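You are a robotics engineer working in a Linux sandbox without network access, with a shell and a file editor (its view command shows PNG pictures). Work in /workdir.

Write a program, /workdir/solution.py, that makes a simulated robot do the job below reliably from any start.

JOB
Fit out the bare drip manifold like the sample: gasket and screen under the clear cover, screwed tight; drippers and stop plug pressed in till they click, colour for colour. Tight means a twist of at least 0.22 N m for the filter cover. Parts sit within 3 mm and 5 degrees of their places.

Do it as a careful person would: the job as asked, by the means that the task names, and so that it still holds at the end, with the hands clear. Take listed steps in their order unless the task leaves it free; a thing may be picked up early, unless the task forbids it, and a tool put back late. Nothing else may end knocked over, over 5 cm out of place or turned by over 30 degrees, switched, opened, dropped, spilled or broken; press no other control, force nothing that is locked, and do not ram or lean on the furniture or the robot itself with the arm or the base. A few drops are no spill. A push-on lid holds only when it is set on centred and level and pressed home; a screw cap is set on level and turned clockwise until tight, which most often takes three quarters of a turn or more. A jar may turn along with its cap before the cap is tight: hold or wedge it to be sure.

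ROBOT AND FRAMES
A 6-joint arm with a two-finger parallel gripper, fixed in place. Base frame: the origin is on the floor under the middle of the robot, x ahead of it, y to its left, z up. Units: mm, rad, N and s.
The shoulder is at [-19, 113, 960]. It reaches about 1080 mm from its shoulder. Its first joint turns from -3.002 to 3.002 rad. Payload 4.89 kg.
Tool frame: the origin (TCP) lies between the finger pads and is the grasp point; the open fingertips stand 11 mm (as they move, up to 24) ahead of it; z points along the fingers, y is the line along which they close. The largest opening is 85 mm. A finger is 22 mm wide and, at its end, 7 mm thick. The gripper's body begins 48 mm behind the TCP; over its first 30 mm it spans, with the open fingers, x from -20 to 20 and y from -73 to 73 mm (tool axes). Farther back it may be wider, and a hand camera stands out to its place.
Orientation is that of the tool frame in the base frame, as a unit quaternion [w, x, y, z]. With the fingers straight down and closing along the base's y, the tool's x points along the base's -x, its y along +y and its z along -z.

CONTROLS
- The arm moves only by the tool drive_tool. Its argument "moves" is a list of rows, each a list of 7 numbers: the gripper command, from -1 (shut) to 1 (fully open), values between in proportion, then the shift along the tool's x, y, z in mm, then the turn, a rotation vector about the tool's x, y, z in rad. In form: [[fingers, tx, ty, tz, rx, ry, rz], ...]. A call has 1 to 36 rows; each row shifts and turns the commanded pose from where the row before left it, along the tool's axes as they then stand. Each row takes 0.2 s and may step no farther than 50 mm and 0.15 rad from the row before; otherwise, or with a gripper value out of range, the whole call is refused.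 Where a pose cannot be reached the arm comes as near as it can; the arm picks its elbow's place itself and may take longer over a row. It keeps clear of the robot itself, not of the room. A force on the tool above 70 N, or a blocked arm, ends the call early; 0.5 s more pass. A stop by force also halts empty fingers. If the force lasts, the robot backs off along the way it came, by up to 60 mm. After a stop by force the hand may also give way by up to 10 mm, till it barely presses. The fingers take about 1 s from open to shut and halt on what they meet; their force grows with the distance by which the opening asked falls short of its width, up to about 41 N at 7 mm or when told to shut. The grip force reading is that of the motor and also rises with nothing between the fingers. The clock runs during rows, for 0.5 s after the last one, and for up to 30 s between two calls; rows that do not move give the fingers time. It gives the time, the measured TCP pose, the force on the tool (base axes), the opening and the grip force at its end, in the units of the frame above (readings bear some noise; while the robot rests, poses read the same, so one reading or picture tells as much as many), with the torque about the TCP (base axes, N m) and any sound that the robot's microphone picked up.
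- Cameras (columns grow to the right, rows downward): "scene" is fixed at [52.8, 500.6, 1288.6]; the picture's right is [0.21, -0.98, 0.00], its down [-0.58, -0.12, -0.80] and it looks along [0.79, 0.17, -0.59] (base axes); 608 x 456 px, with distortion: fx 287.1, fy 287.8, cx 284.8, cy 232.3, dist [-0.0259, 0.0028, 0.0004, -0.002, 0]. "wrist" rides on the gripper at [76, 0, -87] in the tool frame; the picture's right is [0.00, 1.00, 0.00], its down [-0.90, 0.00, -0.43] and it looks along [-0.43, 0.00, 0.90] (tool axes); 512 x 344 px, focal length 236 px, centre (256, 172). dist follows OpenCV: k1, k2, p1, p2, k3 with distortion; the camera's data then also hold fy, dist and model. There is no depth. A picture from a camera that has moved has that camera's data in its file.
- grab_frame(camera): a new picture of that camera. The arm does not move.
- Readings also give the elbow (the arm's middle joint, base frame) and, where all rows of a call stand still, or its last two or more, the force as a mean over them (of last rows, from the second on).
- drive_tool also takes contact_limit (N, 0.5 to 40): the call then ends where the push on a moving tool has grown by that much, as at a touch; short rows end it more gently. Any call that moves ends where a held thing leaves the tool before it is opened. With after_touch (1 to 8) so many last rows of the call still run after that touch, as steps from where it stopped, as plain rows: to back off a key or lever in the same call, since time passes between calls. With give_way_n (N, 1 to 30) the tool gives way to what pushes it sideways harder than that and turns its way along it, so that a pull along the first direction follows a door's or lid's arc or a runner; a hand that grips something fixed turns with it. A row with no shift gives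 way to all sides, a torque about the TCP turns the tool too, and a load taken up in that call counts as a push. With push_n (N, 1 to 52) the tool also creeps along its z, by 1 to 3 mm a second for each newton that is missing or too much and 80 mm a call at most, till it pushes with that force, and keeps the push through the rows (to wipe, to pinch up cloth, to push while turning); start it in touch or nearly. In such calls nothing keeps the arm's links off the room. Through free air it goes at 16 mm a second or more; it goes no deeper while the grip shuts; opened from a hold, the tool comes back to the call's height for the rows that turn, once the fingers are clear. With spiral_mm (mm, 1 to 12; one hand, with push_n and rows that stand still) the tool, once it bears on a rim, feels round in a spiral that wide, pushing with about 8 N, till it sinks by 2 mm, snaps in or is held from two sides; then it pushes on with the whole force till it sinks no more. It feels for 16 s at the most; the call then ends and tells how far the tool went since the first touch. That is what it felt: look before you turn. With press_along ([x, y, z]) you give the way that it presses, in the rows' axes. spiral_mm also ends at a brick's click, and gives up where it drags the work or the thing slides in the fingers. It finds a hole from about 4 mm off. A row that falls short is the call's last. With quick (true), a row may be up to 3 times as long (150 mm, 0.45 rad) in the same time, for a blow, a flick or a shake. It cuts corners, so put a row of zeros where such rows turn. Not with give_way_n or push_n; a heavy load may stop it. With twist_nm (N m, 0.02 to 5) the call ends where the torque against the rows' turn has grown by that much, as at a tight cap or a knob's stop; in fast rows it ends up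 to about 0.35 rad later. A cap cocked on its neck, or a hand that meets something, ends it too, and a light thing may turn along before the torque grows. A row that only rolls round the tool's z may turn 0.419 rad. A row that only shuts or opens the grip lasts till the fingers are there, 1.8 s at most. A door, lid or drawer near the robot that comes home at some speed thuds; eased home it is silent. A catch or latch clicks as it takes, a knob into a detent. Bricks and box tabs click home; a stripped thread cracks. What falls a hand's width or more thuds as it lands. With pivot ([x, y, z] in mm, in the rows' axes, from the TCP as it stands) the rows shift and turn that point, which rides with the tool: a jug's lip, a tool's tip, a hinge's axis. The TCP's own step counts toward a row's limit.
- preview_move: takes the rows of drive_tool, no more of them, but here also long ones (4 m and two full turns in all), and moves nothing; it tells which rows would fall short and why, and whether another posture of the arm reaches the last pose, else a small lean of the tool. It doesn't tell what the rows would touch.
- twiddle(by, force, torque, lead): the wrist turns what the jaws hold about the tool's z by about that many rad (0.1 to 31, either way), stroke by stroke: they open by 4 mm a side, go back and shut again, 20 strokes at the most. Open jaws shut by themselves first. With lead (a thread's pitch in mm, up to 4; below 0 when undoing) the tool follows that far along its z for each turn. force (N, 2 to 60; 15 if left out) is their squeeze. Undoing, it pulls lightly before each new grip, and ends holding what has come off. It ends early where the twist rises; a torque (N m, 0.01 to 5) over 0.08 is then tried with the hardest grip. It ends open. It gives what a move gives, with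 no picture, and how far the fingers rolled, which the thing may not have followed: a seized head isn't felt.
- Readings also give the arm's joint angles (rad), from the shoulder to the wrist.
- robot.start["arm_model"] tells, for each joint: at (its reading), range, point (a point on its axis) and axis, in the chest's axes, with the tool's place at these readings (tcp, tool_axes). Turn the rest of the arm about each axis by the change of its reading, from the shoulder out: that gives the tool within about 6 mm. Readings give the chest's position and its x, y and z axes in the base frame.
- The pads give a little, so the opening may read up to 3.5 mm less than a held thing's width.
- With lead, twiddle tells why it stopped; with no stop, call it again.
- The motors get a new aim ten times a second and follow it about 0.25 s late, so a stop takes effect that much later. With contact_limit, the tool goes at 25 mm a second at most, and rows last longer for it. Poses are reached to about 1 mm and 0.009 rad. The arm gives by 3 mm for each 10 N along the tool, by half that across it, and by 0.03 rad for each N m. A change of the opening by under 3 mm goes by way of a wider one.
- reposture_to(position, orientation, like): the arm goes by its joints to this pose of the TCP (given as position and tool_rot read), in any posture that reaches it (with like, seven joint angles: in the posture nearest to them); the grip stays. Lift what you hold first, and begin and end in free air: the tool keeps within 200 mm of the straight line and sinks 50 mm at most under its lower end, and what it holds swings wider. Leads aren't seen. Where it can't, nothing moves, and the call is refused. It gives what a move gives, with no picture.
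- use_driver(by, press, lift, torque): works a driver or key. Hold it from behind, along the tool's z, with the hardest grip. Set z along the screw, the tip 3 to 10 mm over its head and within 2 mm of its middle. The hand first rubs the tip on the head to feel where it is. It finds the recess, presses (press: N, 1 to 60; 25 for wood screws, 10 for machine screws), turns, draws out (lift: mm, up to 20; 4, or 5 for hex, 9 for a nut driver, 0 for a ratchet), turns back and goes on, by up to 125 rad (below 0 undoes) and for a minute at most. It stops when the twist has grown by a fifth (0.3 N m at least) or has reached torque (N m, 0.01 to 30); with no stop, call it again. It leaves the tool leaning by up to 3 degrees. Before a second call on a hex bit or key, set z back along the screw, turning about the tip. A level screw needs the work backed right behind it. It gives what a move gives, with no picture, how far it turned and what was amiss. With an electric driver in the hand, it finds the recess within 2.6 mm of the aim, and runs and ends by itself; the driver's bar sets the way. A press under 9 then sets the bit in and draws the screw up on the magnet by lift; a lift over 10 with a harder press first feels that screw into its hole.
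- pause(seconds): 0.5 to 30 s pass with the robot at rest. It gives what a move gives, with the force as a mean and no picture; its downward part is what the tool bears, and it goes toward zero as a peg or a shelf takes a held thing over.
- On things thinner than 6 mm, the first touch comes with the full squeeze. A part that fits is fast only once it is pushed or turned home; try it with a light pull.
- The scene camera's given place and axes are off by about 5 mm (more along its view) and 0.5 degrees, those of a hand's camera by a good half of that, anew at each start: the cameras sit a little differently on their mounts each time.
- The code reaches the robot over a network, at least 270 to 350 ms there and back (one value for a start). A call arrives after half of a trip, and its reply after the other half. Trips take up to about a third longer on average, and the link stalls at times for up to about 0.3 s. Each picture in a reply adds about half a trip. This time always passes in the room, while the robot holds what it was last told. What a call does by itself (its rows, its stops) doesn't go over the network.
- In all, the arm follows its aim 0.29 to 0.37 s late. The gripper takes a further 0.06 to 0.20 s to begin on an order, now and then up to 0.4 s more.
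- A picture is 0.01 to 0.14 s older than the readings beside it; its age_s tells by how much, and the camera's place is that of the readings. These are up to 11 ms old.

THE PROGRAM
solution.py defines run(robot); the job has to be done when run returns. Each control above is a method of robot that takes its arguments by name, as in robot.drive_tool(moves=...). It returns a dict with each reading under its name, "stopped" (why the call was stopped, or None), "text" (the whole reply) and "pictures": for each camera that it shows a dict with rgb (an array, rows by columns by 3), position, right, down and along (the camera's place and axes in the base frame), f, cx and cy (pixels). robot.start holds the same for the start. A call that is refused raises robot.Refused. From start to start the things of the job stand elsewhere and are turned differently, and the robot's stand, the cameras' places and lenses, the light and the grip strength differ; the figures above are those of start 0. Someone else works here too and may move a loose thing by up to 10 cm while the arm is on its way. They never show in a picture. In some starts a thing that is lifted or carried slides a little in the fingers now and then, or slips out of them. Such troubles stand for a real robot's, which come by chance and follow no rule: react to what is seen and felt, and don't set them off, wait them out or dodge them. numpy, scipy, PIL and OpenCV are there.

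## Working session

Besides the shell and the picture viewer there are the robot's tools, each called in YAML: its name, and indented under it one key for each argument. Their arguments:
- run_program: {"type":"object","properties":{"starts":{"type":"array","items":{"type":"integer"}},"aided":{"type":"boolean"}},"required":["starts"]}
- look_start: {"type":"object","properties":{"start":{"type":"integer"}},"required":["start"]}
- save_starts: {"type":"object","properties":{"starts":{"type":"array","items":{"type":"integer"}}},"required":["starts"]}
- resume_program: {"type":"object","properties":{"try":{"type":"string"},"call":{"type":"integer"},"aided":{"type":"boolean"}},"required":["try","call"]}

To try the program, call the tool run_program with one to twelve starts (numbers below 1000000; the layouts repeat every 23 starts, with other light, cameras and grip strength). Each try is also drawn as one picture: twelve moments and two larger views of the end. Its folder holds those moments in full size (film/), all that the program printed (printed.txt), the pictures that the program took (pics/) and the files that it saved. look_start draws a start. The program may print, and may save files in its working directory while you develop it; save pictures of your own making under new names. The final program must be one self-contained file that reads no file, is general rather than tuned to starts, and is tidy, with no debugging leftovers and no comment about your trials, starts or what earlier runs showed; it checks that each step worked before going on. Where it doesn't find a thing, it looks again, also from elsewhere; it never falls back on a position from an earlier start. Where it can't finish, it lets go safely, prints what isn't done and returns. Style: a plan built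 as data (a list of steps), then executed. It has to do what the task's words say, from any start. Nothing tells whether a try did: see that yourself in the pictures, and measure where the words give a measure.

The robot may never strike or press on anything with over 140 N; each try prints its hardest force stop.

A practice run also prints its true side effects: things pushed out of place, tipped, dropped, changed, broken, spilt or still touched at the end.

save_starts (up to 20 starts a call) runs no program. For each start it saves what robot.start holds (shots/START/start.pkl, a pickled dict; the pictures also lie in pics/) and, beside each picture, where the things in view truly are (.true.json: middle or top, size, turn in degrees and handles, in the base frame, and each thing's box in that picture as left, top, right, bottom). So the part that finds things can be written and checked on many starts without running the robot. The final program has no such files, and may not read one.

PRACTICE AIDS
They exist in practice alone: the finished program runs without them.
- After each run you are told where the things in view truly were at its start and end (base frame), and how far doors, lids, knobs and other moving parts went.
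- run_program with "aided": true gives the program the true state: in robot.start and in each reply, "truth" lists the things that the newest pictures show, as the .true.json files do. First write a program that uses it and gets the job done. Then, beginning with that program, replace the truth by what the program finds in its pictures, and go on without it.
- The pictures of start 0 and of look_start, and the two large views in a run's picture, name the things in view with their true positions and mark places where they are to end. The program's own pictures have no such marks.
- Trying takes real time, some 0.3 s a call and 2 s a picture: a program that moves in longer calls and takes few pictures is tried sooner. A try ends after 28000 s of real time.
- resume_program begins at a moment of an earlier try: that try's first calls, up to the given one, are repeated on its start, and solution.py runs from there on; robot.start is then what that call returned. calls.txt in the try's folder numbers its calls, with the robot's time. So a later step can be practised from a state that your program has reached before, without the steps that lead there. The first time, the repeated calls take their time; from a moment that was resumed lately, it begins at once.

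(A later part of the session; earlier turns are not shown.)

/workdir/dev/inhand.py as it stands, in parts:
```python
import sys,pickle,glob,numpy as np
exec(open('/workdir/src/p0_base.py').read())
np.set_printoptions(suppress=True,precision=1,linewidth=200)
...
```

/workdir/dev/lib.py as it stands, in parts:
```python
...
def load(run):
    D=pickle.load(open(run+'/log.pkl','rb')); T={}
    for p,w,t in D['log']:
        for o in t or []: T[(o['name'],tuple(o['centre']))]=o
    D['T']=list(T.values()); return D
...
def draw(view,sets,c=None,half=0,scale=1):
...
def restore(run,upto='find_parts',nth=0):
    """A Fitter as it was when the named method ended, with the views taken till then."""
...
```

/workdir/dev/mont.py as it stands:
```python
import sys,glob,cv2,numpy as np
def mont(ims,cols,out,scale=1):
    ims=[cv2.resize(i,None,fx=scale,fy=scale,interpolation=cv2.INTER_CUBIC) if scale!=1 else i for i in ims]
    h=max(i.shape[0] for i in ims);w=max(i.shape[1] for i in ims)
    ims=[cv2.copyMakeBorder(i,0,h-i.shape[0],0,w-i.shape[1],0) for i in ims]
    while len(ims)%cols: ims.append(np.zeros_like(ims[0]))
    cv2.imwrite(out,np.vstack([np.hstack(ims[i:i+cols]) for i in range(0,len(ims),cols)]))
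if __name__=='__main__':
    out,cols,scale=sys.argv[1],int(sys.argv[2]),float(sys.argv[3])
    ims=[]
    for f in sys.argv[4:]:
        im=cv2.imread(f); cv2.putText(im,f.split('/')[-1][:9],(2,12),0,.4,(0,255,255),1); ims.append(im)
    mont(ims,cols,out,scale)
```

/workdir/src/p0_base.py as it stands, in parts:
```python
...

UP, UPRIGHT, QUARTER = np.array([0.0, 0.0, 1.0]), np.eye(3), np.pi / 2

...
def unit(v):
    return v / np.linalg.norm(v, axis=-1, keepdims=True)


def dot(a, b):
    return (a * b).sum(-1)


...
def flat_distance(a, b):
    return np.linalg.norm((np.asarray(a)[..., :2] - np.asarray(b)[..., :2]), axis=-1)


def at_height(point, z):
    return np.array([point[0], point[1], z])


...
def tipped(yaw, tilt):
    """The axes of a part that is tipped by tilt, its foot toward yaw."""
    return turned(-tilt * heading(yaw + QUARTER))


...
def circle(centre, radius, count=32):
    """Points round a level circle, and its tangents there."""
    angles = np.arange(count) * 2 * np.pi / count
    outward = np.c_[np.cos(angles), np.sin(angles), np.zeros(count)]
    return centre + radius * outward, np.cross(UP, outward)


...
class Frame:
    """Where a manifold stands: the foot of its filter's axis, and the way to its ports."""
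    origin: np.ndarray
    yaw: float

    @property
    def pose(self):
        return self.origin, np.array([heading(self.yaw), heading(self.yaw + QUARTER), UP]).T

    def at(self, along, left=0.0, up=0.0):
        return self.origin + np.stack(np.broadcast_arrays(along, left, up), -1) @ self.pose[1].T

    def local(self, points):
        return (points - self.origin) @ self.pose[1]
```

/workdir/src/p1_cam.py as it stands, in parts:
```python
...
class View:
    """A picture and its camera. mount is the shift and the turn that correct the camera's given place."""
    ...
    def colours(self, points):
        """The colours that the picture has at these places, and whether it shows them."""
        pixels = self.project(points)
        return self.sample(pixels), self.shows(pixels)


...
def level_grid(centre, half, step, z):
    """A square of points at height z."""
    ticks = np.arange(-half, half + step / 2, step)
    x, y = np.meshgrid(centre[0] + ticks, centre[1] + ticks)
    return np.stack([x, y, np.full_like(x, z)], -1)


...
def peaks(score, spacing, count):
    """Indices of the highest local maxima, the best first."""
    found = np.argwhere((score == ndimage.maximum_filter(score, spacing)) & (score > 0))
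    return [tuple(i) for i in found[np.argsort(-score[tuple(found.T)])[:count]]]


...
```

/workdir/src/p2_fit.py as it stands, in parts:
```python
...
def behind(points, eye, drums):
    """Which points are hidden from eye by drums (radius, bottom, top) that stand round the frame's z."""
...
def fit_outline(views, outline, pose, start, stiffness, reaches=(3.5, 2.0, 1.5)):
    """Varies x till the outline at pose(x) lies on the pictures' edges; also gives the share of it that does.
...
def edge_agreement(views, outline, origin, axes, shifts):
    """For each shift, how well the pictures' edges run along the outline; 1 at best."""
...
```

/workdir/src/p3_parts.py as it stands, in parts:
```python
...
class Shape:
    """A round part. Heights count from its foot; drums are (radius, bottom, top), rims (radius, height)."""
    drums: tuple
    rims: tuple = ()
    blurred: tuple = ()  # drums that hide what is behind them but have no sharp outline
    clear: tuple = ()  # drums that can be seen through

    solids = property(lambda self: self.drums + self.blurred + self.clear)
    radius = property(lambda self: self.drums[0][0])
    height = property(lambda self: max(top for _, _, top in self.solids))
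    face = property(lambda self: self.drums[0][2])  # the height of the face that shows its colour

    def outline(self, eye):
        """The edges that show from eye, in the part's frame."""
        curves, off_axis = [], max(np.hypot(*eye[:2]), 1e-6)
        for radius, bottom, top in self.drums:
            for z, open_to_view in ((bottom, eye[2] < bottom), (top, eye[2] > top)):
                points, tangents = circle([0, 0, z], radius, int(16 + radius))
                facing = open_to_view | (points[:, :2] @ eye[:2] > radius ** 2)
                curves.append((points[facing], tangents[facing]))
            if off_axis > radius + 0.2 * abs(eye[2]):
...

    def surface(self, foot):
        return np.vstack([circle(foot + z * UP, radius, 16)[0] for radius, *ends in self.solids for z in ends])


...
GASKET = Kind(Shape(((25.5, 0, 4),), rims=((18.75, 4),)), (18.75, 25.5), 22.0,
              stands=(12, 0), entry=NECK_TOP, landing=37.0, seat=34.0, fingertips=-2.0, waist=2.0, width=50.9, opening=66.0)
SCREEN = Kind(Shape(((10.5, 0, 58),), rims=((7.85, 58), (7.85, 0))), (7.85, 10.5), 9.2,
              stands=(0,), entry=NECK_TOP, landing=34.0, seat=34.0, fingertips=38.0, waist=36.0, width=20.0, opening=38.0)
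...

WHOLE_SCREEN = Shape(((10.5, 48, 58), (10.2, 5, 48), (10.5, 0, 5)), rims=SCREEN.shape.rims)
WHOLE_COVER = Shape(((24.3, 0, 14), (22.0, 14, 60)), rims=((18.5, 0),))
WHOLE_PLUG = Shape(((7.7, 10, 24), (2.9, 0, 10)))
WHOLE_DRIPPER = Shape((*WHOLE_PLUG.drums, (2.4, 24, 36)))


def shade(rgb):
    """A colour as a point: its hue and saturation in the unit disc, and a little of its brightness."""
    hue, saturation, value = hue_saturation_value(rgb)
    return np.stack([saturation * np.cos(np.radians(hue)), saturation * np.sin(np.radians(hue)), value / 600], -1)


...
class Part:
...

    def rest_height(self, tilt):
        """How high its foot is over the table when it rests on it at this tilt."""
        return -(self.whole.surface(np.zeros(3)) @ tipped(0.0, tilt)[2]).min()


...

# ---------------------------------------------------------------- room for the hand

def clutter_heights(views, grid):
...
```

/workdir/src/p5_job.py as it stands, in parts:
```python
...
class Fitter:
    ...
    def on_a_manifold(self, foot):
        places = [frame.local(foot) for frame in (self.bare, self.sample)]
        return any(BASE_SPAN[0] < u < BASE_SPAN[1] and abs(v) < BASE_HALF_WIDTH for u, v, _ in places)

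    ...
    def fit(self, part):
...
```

```bash
cd /workdir; python - <<'E'
def sub(f,a,b,n=1):
    s=open(f).read(); assert s.count(a)>=1,(f,a); assert n!=1 or s.count(a)==1,(f,a,s.count(a)); open(f,'w').write(s.replace(a,b))
p3='src/p3_parts.py'
sub(p3,'''    clear: tuple = ()  # drums that can be seen through
''','''    clear: tuple = ()  # drums that can be seen through
    coloured: int = 1  # so many of the first drums have the part's colour
''')
sub(p3,'''    def surface(self, foot):''','''    def skin(self, eye, drums):
        """Points on these of its drums that face eye, in the part's frame."""
        points = [np.zeros((0, 3))]
        for radius, bottom, top in drums:
            for z in np.linspace(bottom + 1.5, top - 1.5, 3):
                side = circle(z * UP, radius, 16)[0]
                points.append(side[dot(side * [1, 1, 0], unit(eye - side)) > 0.5 * radius])
            points += [circle(z * UP, radius - 1.5, 12)[0] for z, out in ((bottom, -1), (top, 1))
                       if out * unit(eye - z * UP)[2] > 0.4]
        points = np.vstack(points)
        return points[~behind(points, eye, self.drums)]

    def surface(self, foot):''')
sub(p3,'''WHOLE_SCREEN = Shape(((10.5, 48, 58), (10.2, 5, 48), (10.5, 0, 5)), rims=SCREEN.shape.rims)''','''WHOLE_SCREEN = Shape(((10.5, 48, 58), (10.5, 0, 5), (10.2, 5, 48)), rims=SCREEN.shape.rims, coloured=2)''')
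sub(p3,'''WHOLE_PLUG = Shape(((7.7, 10, 24), (2.9, 0, 10)))
WHOLE_DRIPPER = Shape((*WHOLE_PLUG.drums, (2.4, 24, 36)))''','''WHOLE_PLUG = Shape(((7.7, 10, 24), (2.9, 0, 10)), coloured=2)
WHOLE_DRIPPER = Shape((*WHOLE_PLUG.drums, (2.4, 24, 36)), coloured=2)''')
sub(p3,'''# ---------------------------------------------------------------- room for the hand
''','''# ---------------------------------------------------------------- parts that may have toppled

def likeness(rgb, part):
    return np.exp(-((shade(rgb) - part.shade) ** 2).sum(-1) / 0.3 ** 2)


def colour_patches(views, part, grid):
    """The places on a level grid at which all views tend to show the part's colour."""
    scores = []
    for tilt in part.tilts:
        height = part.rest_height(tilt) + np.cos(tilt) * part.whole.middle + 4
        looks = [view.colours(grid + height * UP) for view in views]
        alike = sum(np.log(likeness(rgb, part) + 0.1) * shown for rgb, shown in looks) - 1
        score = np.exp(alike / (sum(shown for _, shown in looks) + 0.45))
        scores.append(ndimage.gaussian_filter(score, 0.4 * part.whole.radius / (grid[0, 1, 0] - grid[0, 0, 0])))
    return [grid[i] for i in peaks(np.max(scores, axis=0) - 0.25, 13, 40)]


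def resemblance(views, part, foot, axes, shifts):
    """For each shift, how well the views show the whole part's edges and colours at this pose; about 1 at best."""
    shape, looks = part.whole, [[], []]
    for view in views:
        for look, drums in zip(looks, (shape.drums[:shape.coloured], shape.drums[shape.coloured:])):
            rgb, shown = view.colours(foot + shape.skin((view.place - foot) @ axes, drums) @ axes.T + shifts[:, None])
            look.append([(likeness(rgb, part) * shown).sum(1), shown.sum(1)] if shown.size else np.zeros((2, len(shifts))))
    own, other = (total / (count + 5) for total, count in np.sum(looks, axis=1))
    return edge_agreement(views, shape.outline, foot, axes, shifts) + 0.5 * (own - 0.5 * other)


def resting_pose(views, part, near, table):
    """How the part rests on the table near a place: its resemblance, and its foot, yaw and tilt."""
    shifts = level_grid((0, 0), 10, 1.0, 0.0).reshape(-1, 3) * max(part.whole.radius / 12, 1)

    def pose(x, tilt):
        axes = tipped(x[2], tilt)
        return at_height(x[:2] - part.whole.middle * axes[:2, 2], table + part.rest_height(tilt)), axes

    guesses = []
    for tilt in part.tilts:
        for yaw in np.radians(np.arange(0, 360, 15)) if tilt == QUARTER else [0.0]:
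            score = resemblance(views, part, *pose(np.r_[near[:2], yaw], tilt), shifts)
            guesses.append((score.max(), np.r_[(near + shifts[score.argmax()])[:2], yaw], tilt))
    fits = []
    for _, x, tilt in sorted(guesses, key=lambda guess: -guess[0])[:6]:
        x, _ = fit_outline(views, part.whole.outline, partial(pose, tilt=tilt), x, [0.1, 0.1, 2], (2.5, 1.5))
        foot, axes = pose(x, tilt)
        fits.append((resemblance(views, part, foot, axes, np.zeros((1, 3)))[0], foot, x[2], tilt))
    DEBUG[:] = fits
    return max(fits, key=lambda fit: fit[0])
DEBUG=[]

# ---------------------------------------------------------------- room for the hand
''')
sub(p3,'''    face = property(lambda self: self.drums[0][2])  # the height of the face that shows its colour
''','''    face = property(lambda self: self.drums[0][2])  # the height of the face that shows its colour
    middle = property(lambda self: np.mean(self.drums[0][1:]))  # and the height of that drum's middle
''')
sub(p3,'''    def rest_height(self, tilt):''','''    @property
    def tilts(self):
        """The tilts at which it can come to rest."""
        return (0.0,) if self.kind is GASKET else (0.0, QUARTER) if self.whole is WHOLE_DRIPPER else (0.0, QUARTER, np.pi)

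    def rest_height(self, tilt):''')
E
cat > dev/mktop.py <<'E'
exec(open('/workdir/dev/lib.py').read())
S=[]; NM={'screen':'filter screen','cover':'filter cover','stop plug':'stop plug'}
for run in ('022_start63','022_start67','022_start73'):
    f=restore(run); L=f.log; pics=None; w=85
    for e in L:
        if e[0]=='enter' and e[1]=='pick': name=e[2][0]; pics=None
        if e[0]=='leave' and e[1]=='set_down' and e[2]['hold'] is None: pics=[]
        if e[0]=='call':
            w=e[3].get('gripper_width',w)
            if 'position' in e[3] and pics is None: P=np.array(e[3]['position'])
            if e[1]=='grab_frame' and pics is not None:
                pics.append((e[3]['pictures']['wrist'],w))
                if len(pics)==2: t=min([t for t in e[3]['truth'] if t['name']==NM.get(name,'dripper')],key=lambda t:flat_distance(t['centre'],P))
                if len(pics)==6: S.append((run,name,pics[:3],pics[3:],t)); pics=None
for run,calls in (('021_start66',(320,329,332)),('021_start66',(405,414,417)),('021_start68',(294,298,301))):
    f=restore(run); L=[e for e in f.log if e[0]=='call']; pics=[(L[n-1][3]['pictures']['wrist'],28) for n in calls]
    S.append((run,'stop plug',pics,pics,[t for t in L[calls[0]-1][3]['truth'] if t['name']=='stop plug'][0]))
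pickle.dump(S,open('/workdir/dev/top.pkl','wb')); print(len(S))
E
python dev/mktop.py
cat > dev/t19.py <<'E'
exec(open('/workdir/dev/lib.py').read())
np.set_printoptions(suppress=True,precision=1)
S=pickle.load(open('/workdir/dev/top.pkl','rb')); F={}; ims=[]
for run,name,close,wide,t in S:
    if run not in F: F[run]=restore(run); F[run].log=None
    f=F[run]; p=[p for p in f.parts if p.name==name][0]; c=np.array(t['centre'],float)
    W=[View(q,f.mount,w) for q,w in wide]; C=[View(q,f.mount,w) for q,w in close]; t0=time.process_time()
    H=[h for h in colour_patches(W,p,level_grid(c+[40,-30,0],220,2.0,f.table)) if not f.on_a_manifold(h)]
    k=[i for i,h in enumerate(H) if flat_distance(h,c)<p.whole.height/2+12]
    if not k: print(run[-2:],name,'NO HINT',len(H)); continue
    t1=time.process_time()
    rw=resting_pose(W,p,H[k[0]],f.table); t2=time.process_time()
    r=resting_pose(C,p,rw[1]+p.whole.middle*tipped(*rw[2:])[:,2],f.table); A=tipped(*r[2:]); mid=r[1]+A[:,2]*p.whole.height/2
    rival=max([d[0] for d in DEBUG if (tipped(*d[2:])[:,2]@A[:,2])<.7] or [0])
    print(run[-2:],name[-9:],'tilt',t['tilt'],'hint',k,len(H),'wide %.2f %d %d'%(rw[0],np.degrees(rw[3]),np.degrees(rw[2])),'close %.2f %d %d rival %.2f'%(r[0],np.degrees(r[3]),np.degrees(r[2]),rival),'err',mid-c,'cpu %.1f %.1f'%(t1-t0,t2-t1))
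    if t['tilt']>45:
        v=C[1]; pts=r[1]+p.whole.outline((v.place-r[1])@A)[0]@A.T; d=np.linalg.norm(v.place-c)
        ims.append(cv2.resize(draw(v,[pts],c,236*(p.whole.height*.75+5)/d,6),(260,260),interpolation=cv2.INTER_AREA))
mont(ims,7,'/workdir/v/a.png')
E
python dev/t19.py
```

```text
34
63 stop plug tilt 91 hint [0] 12 wide 0.96 90 16 close 0.99 90 16 rival 0.75 err [ 1.8  0.8 -0.1] cpu 0.1 0.9
63 screen tilt 90 hint [0, 1] 7 wide 0.65 90 195 close 0.75 90 195 rival 0.33 err [1.4 0.4 0.7] cpu 0.1 1.6
63 screen tilt 0 hint [0] 1 wide 1.27 0 0 close 1.20 180 -2 rival 1.19 err [1.3 1.  0.2] cpu 0.1 1.6
63 cover tilt 92 hint [2] 13 wide 0.65 90 47 close 0.52 90 46 rival 0.36 err [-0.1 -0.1  1.5] cpu 0.1 1.3
63 cover tilt 0 hint [6] 10 wide 0.72 0 0 close 0.64 0 0 rival 0.31 err [1.6 0.8 0.2] cpu 0.1 1.2
63 of port 6 tilt 91 hint [0] 1 wide 0.91 90 210 close 0.93 90 210 rival 0.52 err [ 1.8  0.2 -0.1] cpu 0.1 1.2
63 of port 6 tilt 0 hint [0] 1 wide 1.04 0 0 close 1.06 0 0 rival 0.35 err [1.6 0.3 0.2] cpu 0.1 1.2
63 dripper of port 5 NO HINT 35
63 of port 5 tilt 0 hint [4] 40 wide 1.00 0 0 close 0.96 0 0 rival 0.37 err [1.4 1.  0.2] cpu 0.0 1.1
63 of port 2 tilt 91 hint [0] 38 wide 0.84 90 31 close 0.94 90 30 rival 0.54 err [ 1.8  0.6 -0.1] cpu 0.1 1.6
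63 of port 2 tilt 0 hint [0] 39 wide 1.00 0 0 close 1.00 0 0 rival 0.34 err [1.1 0.7 0.2] cpu 0.1 1.4
67 screen tilt 90 hint [0, 1] 30 wide 0.56 90 314 close 0.66 90 314 rival 0.31 err [1.6 0.5 0.5] cpu 0.1 1.5
67 screen tilt 0 hint [0] 19 wide 1.23 0 0 close 1.13 0 0 rival 1.09 err [1.7 0.7 0. ] cpu 0.1 1.4
67 cover tilt 92 hint [7] 14 wide 0.80 90 329 close 0.81 90 329 rival 0.67 err [2.2 0.3 1.3] cpu 0.1 1.4
67 cover tilt 0 hint [10] 16 wide 0.89 0 0 close 0.89 0 0 rival 0.41 err [2.  0.6 0. ] cpu 0.1 1.3
67 of port 6 tilt 91 hint [0] 3 wide 0.87 90 345 close 0.89 90 346 rival 0.61 err [ 2.2  0.4 -0.3] cpu 0.1 1.5
67 of port 6 tilt 0 hint [0] 2 wide 0.94 0 0 close 1.04 0 0 rival 0.33 err [1.7 1.  0. ] cpu 0.1 1.3
67 of port 5 tilt 91 hint [0] 35 wide 0.93 90 148 close 0.84 90 148 rival 0.47 err [ 1.5  0.5 -0.3] cpu 0.1 1.4
67 of port 2 tilt 91 hint [0] 39 wide 0.77 90 158 close 0.81 90 158 rival 0.53 err [ 1.5  0.8 -0.3] cpu 0.1 1.2
73 stop plug tilt 91 hint [0] 34 wide 1.08 90 118 close 0.98 90 120 rival 0.71 err [ 1.3 -1.5 -0.3] cpu 0.1 1.0
73 stop plug tilt 0 hint [0] 28 wide 1.39 0 0 close 1.31 0 0 rival 0.63 err [ 1.1 -1.4 -0. ] cpu 0.1 1.2
73 screen tilt 90 hint [0, 1] 2 wide 0.64 90 105 close 0.72 90 105 rival 0.31 err [ 1.3 -1.7  0.5] cpu 0.1 1.6
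73 screen tilt 0 hint [0] 1 wide 1.24 0 0 close 1.17 0 0 rival 1.10 err [ 1.4 -1.4 -0. ] cpu 0.1 1.5
73 cover tilt 93 hint [5] 16 wide 0.68 90 89 close 0.77 90 89 rival 0.62 err [ 1.5 -2.1  0.3] cpu 0.1 1.3
73 cover tilt 0 hint [6] 10 wide 0.85 0 0 close 0.88 0 0 rival 0.36 err [ 1.2 -1.3 -0. ] cpu 0.1 1.5
73 of port 6 tilt 91 hint [0] 1 wide 0.94 90 87 close 0.94 90 87 rival 0.51 err [ 1.3 -1.4 -0.3] cpu 0.0 1.2
73 of port 6 tilt 0 hint [0] 1 wide 1.00 0 0 close 1.03 0 0 rival 0.34 err [ 1.3 -1.6 -0. ] cpu 0.1 1.2
73 of port 5 tilt 91 hint [0] 40 wide 0.93 90 86 close 0.85 90 86 rival 0.47 err [ 1.8 -1.4 -0.3] cpu 0.1 1.2
73 of port 5 tilt 0 hint [0] 37 wide 1.04 0 0 close 1.10 0 0 rival 0.46 err [ 1.6 -1.4 -0. ] cpu 0.1 1.6
73 of port 2 tilt 91 hint [0] 40 wide 0.80 90 103 close 0.85 90 103 rival 0.50 err [ 0.9 -1.4 -0.3] cpu 0.1 1.6
73 of port 2 tilt 91 hint [0] 40 wide 0.79 90 137 close 0.83 90 137 rival 0.55 err [ 1.5 -1.3 -0.3] cpu 0.1 1.7
66 stop plug tilt 180 hint [0] 18 wide 1.11 180 0 close 1.11 180 0 rival 0.66 err [ 0.5  1.  -0.1] cpu 0.1 1.1
66 stop plug tilt 180 hint [0] 18 wide 1.10 180 0 close 1.10 180 0 rival 0.76 err [ 0.1  1.1 -0.1] cpu 0.1 0.8
68 stop plug tilt 180 hint [0] 8 wide 1.04 180 0 close 1.04 180 0 rival 0.63 err [-1.2 -1.6  0.1] cpu 0.1 0.8
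```

View /workdir/v/a.png

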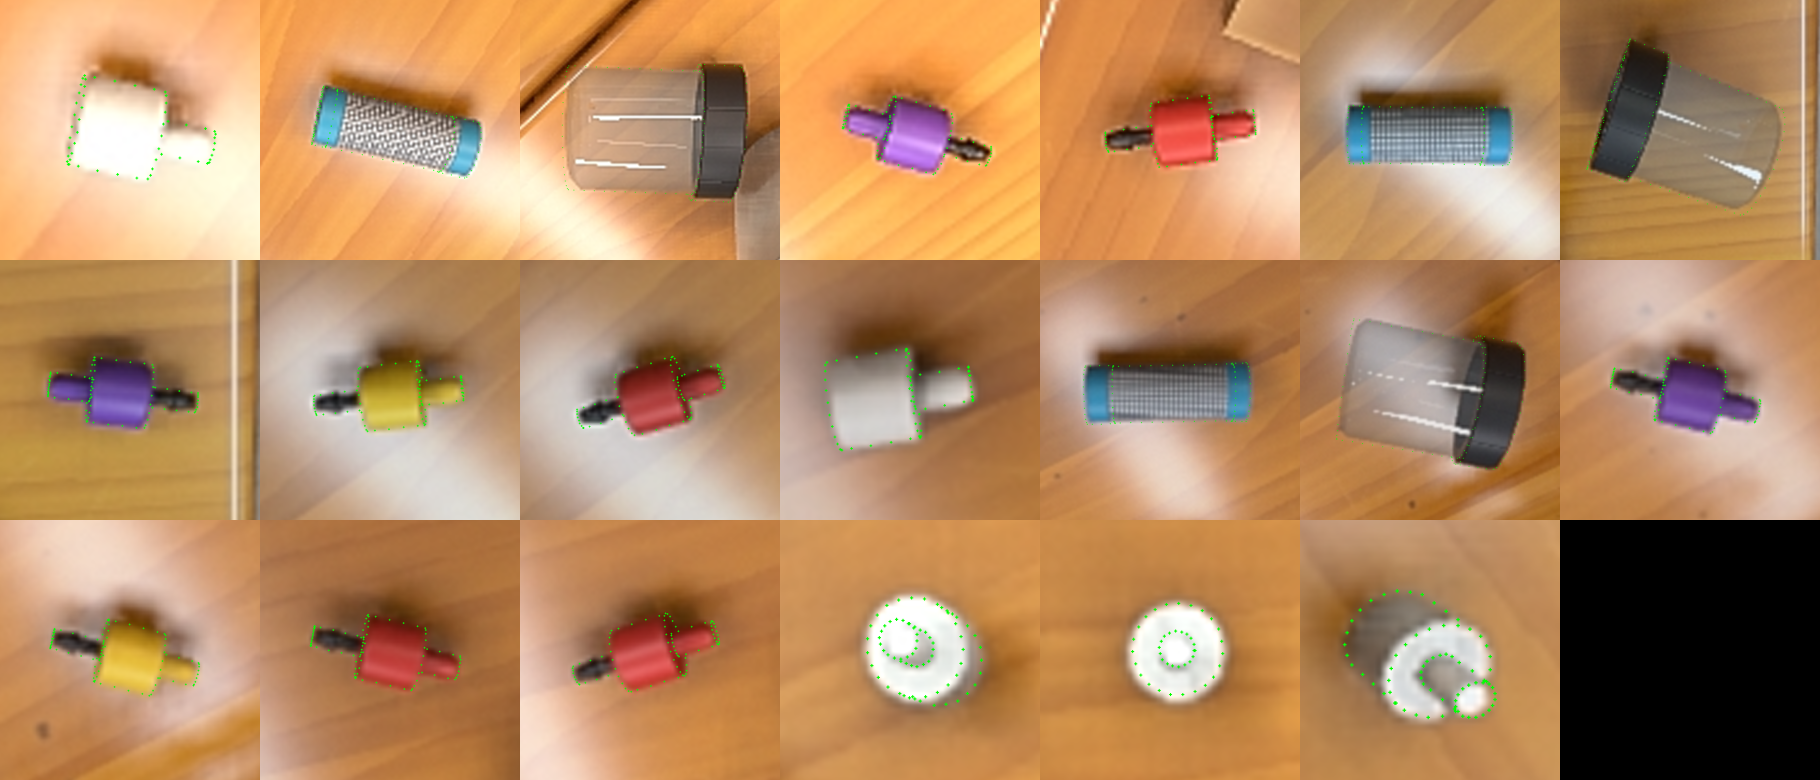

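```bash
cd /workdir; python - <<'E'
def sub(f,a,b,n=1):
    s=open(f).read(); assert s.count(a)>=1,(f,a); assert n!=1 or s.count(a)==1,(f,a,s.count(a)); open(f,'w').write(s.replace(a,b))
p3='src/p3_parts.py'
sub(p3,'((10.5, 48, 58), (10.5, 0, 5), (10.2, 5, 48))','((10.5, 50, 58), (10.5, 0, 8), (10.2, 8, 50))')
s=open(p3).read()
a=s.index('def likeness('); b=s.index('# ---------------------------------------------------------------- room for the hand')
s=s[:a]+'''def likeness(rgb, part):
    return np.exp(-((shade(rgb) - part.shade) ** 2).sum(-1) / 0.3 ** 2)


def colour_patches(views, part, grid):
    """The places on a level grid at which all views tend to show the part's colour, and not the table's."""
    scores = []
    for tilt in part.tilts:
        height = part.rest_height(tilt) + np.cos(tilt) * part.whole.middle + 4
        total, count = -1.0, 0.45
        for rgb, shown in (view.colours(grid + height * UP) for view in views):
            off = shade(rgb) - shade(cv2.medianBlur(np.uint8(rgb), 41))
            total += np.log(likeness(rgb, part) * np.minimum(np.linalg.norm(off, axis=-1) / 0.15, 1) + 0.1) * shown
            count += shown
        scores.append(ndimage.gaussian_filter(np.exp(total / count), part.whole.radius / 5))
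    return [grid[i] for i in peaks(np.max(scores, axis=0) - 0.17, 13, 40)]


def colouring(views, part, foot, axes, shifts):
    """For each shift, how well the views show the part's colour where it has it at this pose, and there alone."""
    shape, sums = part.whole, np.zeros((2, 2, len(shifts)))
    for view in views:
        for total, drums in zip(sums, (shape.drums[:shape.coloured], shape.drums[shape.coloured:])):
            points = shape.skin((view.place - foot) @ axes, drums)
            if len(points):
                rgb, shown = view.colours(foot + points @ axes.T + shifts[:, None])
                total += (likeness(rgb, part) * shown).sum(1), shown.sum(1)
    own, other = sums[:, 0] / (sums[:, 1] + 5)
    return own - 0.5 * other


@dataclass
class Sighting:
    foot: np.ndarray
    yaw: float
    tilt: float
    score: float  # about 1 at best


def resting_pose(views, part, near, rests):
    """The pose that the views bear out best, with the part near a place on one of the rests (yaw, tilt, foot's height)."""
    shape = part.whole
    shifts = level_grid((0, 0), 10, 1.0, 0.0).reshape(-1, 3) * max(shape.radius / 12, 1)

    def pose(x, tilt, z):
        axes = tipped(x[2], tilt)
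        return at_height(x[:2] - shape.middle * axes[:2, 2], z), axes

    def scores(foot, axes, shifts):
        return edge_agreement(views, shape.outline, foot, axes, shifts) + 0.5 * colouring(views, part, foot, axes, shifts)

    guesses, sightings = [], []
    for yaw, tilt, z in rests:
        score = scores(*pose(np.r_[near[:2], yaw], tilt, z), shifts)
        guesses.append((score.max(), np.r_[(near + shifts[score.argmax()])[:2], yaw], tilt, z))
    for _, x, tilt, z in sorted(guesses, key=lambda guess: -guess[0])[:6]:
        x, _ = fit_outline(views, shape.outline, partial(pose, tilt=tilt, z=z), x, [0.1, 0.1, 2], (2.5, 1.5))
        foot, axes = pose(x, tilt, z)
        sightings.append(Sighting(foot, x[2], tilt, scores(foot, axes, NO_SHIFT)[0]))
    return max(sightings, key=lambda sighting: sighting.score)


'''+s[b:]
open(p3,'w').write(s)
sub(p3,'''    @property
    def tilts(self):
        """The tilts at which it can come to rest."""
        return (0.0,) if self.kind is GASKET else (0.0, QUARTER) if self.whole is WHOLE_DRIPPER else (0.0, QUARTER, np.pi)

''','''    tilts = property(lambda self: self.whole.tilts)

    def rests(self, table):
        """The ways in which it can stand or lie loose: yaw, tilt and the height of its foot."""
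        toppled = [(yaw, tilt, table + self.rest_height(tilt)) for tilt in self.tilts[1:]
                   for yaw in np.radians(np.arange(0, 360, 15 if tilt == QUARTER else 360))]
        return [(0.0, 0.0, table + stand) for stand in self.kind.stands] + toppled

''')
sub(p3,'''    coloured: int = 1  # so many of the first drums have the part's colour
''','''    coloured: int = 1  # so many of the first drums have the part's colour
    tilts: tuple = (0.0,)  # at which it can come to rest
''')
s=open(p3).read()
a=s.index('WHOLE_SCREEN = '); b=s.index('def shade(')
s=s[:a]+'''WHOLE_SCREEN = Shape(((10.5, 50, 58), (10.5, 0, 8), (10.2, 8, 50)), SCREEN.shape.rims, coloured=2, tilts=(0.0, QUARTER))
WHOLE_COVER = Shape(((24.3, 0, 14), (22.0, 14, 60)), ((18.5, 0),), tilts=(0.0, QUARTER, np.pi))
WHOLE_DRIPPER = Shape(((7.7, 10, 24), (2.9, 0, 10), (2.4, 24, 36)), coloured=2, tilts=(0.0, QUARTER))
WHOLE_PLUG = Shape(WHOLE_DRIPPER.drums[:2], coloured=2, tilts=(0.0, QUARTER, np.pi))


'''+s[b:]
open(p3,'w').write(s)
sub('src/p0_base.py','UP, UPRIGHT, QUARTER = np.array([0.0, 0.0, 1.0]), np.eye(3), np.pi / 2','UP, UPRIGHT, NO_SHIFT, QUARTER = np.array([0.0, 0.0, 1.0]), np.eye(3), np.zeros((1, 3)), np.pi / 2')
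E
cat > dev/t19.py <<'E'
exec(open('/workdir/dev/lib.py').read())
np.set_printoptions(suppress=True,precision=2)
S=pickle.load(open('/workdir/dev/top.pkl','rb')); F={}; ims=[]
for run,name,close,wide,t in S[int(sys.argv[1])::2]:
    if run not in F: F[run]=restore(run); F[run].log=None; F[run].views=None
    f=F[run]; p=[p for p in f.parts if p.name==name][0]; c=np.array(t['centre'],float)
    W=[View(q,f.mount,w) for q,w in wide]; t0=time.process_time()
    H=[h for h in colour_patches(W,p,level_grid(c+[40,-30,0],240,2.0,f.table)) if not f.on_a_manifold(h)]
    k=[i for i,h in enumerate(H) if flat_distance(h,c)<p.whole.height/2+12]
    R=[resting_pose(W,p,h,p.rests(f.table)) for h in H[:6]]
    col=lambda q,r: colouring(W,q,r.foot,tipped(r.yaw,r.tilt),NO_SHIFT)[0]
    print(run[-2:],name[-9:],'tilt',t['tilt'],'hint',k,len(H),' '.join('%s%.2f/%d/c%.2f,%.2f'%('*'*(i in k),r.score,np.degrees(r.tilt),col(p,r),max([col(q,r) for q in f.parts if q.kind is p.kind and q is not p] or [0])) for i,r in enumerate(R)),flush=True)
E
(python dev/t19.py 0 > /tmp/a0 & python dev/t19.py 1 > /tmp/a1; wait); cat /tmp/a0 /tmp/a1 | sort -k2,4
```

```text
63 cover tilt 0 hint [8] 23 0.52/90/c0.37,0.00 0.43/180/c0.32,0.00 0.33/180/c0.42,0.00 0.33/180/c0.43,0.00 0.28/90/c0.19,0.00 0.36/90/c0.19,0.00
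67 cover tilt 0 hint [1] 29 0.50/90/c0.58,0.00 *0.89/0/c0.37,0.00 0.47/180/c0.61,0.00 0.47/90/c0.69,0.00 0.47/90/c0.67,0.00 0.42/180/c0.73,0.00
73 cover tilt 0 hint [6] 33 0.46/180/c0.61,0.00 0.48/90/c0.26,0.00 0.45/180/c0.50,0.00 0.40/90/c0.57,0.00 0.40/90/c0.66,0.00 0.46/90/c0.56,0.00
63 cover tilt 92 hint [1] 24 0.53/90/c0.35,0.00 *0.65/90/c0.28,0.00 0.41/180/c0.32,0.00 0.33/180/c0.42,0.00 0.44/90/c0.52,0.00 0.35/90/c0.28,0.00
67 cover tilt 92 hint [0] 31 *0.80/90/c0.46,0.00 0.48/90/c0.43,0.00 0.51/180/c0.71,0.00 0.47/90/c0.55,0.00 0.47/90/c0.71,0.00 0.43/180/c0.71,0.00
73 cover tilt 93 hint [0] 28 *0.68/90/c0.32,0.00 0.57/90/c0.64,0.00 0.68/90/c0.43,0.00 0.42/90/c0.30,0.00 0.63/90/c0.41,0.00 0.59/90/c0.43,0.00
63 of port 2 tilt 0 hint [0] 37 *1.00/0/c0.63,0.06 0.40/90/c0.26,0.25 0.35/90/c0.21,0.25 0.35/90/c0.24,0.29 0.53/90/c0.37,0.41 0.54/90/c0.37,0.40
63 of port 2 tilt 91 hint [0] 37 *0.84/90/c0.69,0.04 0.40/90/c0.25,0.23 0.39/90/c0.28,0.36 0.35/90/c0.23,0.29 0.54/90/c0.38,0.39 0.47/90/c0.34,0.38
67 of port 2 tilt 91 hint [0] 36 *0.77/90/c0.52,0.02 0.33/90/c0.24,0.22 0.35/90/c0.21,0.13 0.28/90/c0.30,0.39 0.38/90/c0.35,0.47 0.29/90/c0.24,0.20
73 of port 2 tilt 91 hint [0] 38 *0.79/90/c0.61,0.05 0.39/90/c0.39,0.52 0.36/90/c0.21,0.19 0.16/0/c0.21,0.23 0.43/90/c0.39,0.35 0.39/90/c0.25,0.35
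73 of port 2 tilt 91 hint [0] 39 *0.80/90/c0.65,0.04 0.34/90/c0.21,0.19 0.37/90/c0.35,0.50 0.47/90/c0.41,0.42 0.38/90/c0.40,0.51 0.40/90/c0.37,0.32
63 of port 5 tilt 0 hint [0] 38 *1.00/0/c0.57,0.04 0.49/90/c0.59,0.25 0.48/90/c0.50,0.29 0.41/90/c0.39,0.27 0.35/90/c0.65,0.14 0.40/90/c0.36,0.16
63 of port 5 tilt 91 hint [0] 39 *0.82/90/c0.59,0.04 0.52/90/c0.57,0.27 0.51/90/c0.52,0.29 0.33/90/c0.52,0.04 0.40/90/c0.70,0.16 0.36/90/c0.45,0.21
67 of port 5 tilt 91 hint [0] 40 *0.93/90/c0.76,0.00 0.60/0/c0.24,0.04 0.33/90/c0.24,0.08 0.31/90/c0.41,0.28 0.40/90/c0.31,0.10 0.39/90/c0.68,0.19
73 of port 5 tilt 0 hint [0] 40 *1.04/0/c0.63,0.05 0.43/90/c0.46,0.15 0.34/90/c0.44,0.01 0.81/90/c0.64,0.24 0.37/90/c0.40,0.18 0.27/90/c0.46,0.20
73 of port 5 tilt 91 hint [0] 40 *0.93/90/c0.75,0.01 0.27/90/c0.36,0.09 0.35/90/c0.47,0.32 0.44/90/c0.22,0.19 0.45/90/c0.31,0.27 0.41/90/c0.41,0.16
63 of port 6 tilt 0 hint [0] 2 *1.04/0/c0.54,0.10 0.73/0/c0.08,0.58
63 of port 6 tilt 91 hint [0] 2 *0.91/90/c0.74,0.13 0.72/0/c0.11,0.53
67 of port 6 tilt 0 hint [0] 2 *0.94/0/c0.50,0.15 0.66/0/c0.12,0.54
67 of port 6 tilt 91 hint [0] 2 *0.87/90/c0.74,0.09 0.67/0/c0.12,0.56
73 of port 6 tilt 0 hint [0] 2 *1.00/0/c0.49,0.05 0.42/90/c0.01,0.37
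73 of port 6 tilt 91 hint [0] 2 *0.94/90/c0.72,0.06 0.41/90/c0.07,0.19
63 screen tilt 0 hint [0] 1 *1.26/0/c0.77,0.00
67 screen tilt 0 hint [0] 26 *1.22/0/c0.72,0.00 0.26/90/c0.04,0.00 0.27/90/c0.11,0.00 0.24/90/c0.06,0.00 0.19/90/c0.04,0.00 0.22/0/c0.08,0.00
73 screen tilt 0 hint [1] 5 0.27/0/c0.33,0.00 *1.23/0/c0.73,0.00 0.21/0/c0.07,0.00 0.22/90/c0.03,0.00 0.31/90/c0.04,0.00
63 screen tilt 90 hint [0, 1] 7 *0.86/90/c0.65,0.00 *0.89/90/c0.68,0.00 0.42/90/c0.35,0.00 0.44/90/c0.34,0.00 0.29/0/c0.37,0.00 0.43/90/c0.37,0.00
67 screen tilt 90 hint [0, 1] 24 *0.70/90/c0.29,0.00 *0.70/90/c0.29,0.00 0.21/90/c-0.02,0.00 0.24/90/c0.05,0.00 0.24/0/c0.15,0.00 0.22/90/c0.12,0.00
73 screen tilt 90 hint [0, 1] 4 *0.78/90/c0.43,0.00 *0.78/90/c0.43,0.00 0.29/90/c0.01,0.00 0.15/90/c0.00,0.00
63 stop plug tilt 91 hint [0] 26 *0.96/90/c0.83,0.53 0.56/90/c0.71,0.46 0.43/90/c0.60,0.43 0.55/0/c0.78,0.25 0.66/90/c0.82,0.29 0.54/90/c0.50,0.35
66 stop plug tilt 180 hint [0] 20 *1.10/180/c0.88,0.35 0.48/90/c0.63,0.17 0.49/90/c0.67,0.15 0.44/90/c0.82,0.37 0.44/90/c0.69,0.27 0.79/90/c0.50,0.12
66 stop plug tilt 180 hint [0] 21 *1.11/180/c0.87,0.34 0.44/90/c0.82,0.39 0.50/90/c0.66,0.22 0.48/0/c0.70,0.26 0.47/90/c0.69,0.22 0.48/90/c0.50,0.17
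68 stop plug tilt 180 hint [0] 18 *1.04/180/c0.72,0.40 0.49/90/c0.77,0.25 0.54/90/c0.69,0.18 0.55/90/c0.67,0.17 0.50/0/c0.53,0.34 0.82/0/c0.59,0.29
73 stop plug tilt 0 hint [0] 38 *1.39/0/c0.87,0.19 0.67/90/c0.53,0.24 0.52/90/c0.65,0.22 0.44/90/c0.35,0.06 0.44/90/c0.78,0.23 0.50/90/c0.62,0.14
73 stop plug tilt 91 hint [0] 39 *1.08/90/c0.89,0.36 0.76/90/c0.24,0.27 0.49/90/c0.65,0.22 0.54/90/c0.75,0.23 0.46/90/c0.47,0.07 0.64/0/c0.15,0.28
```

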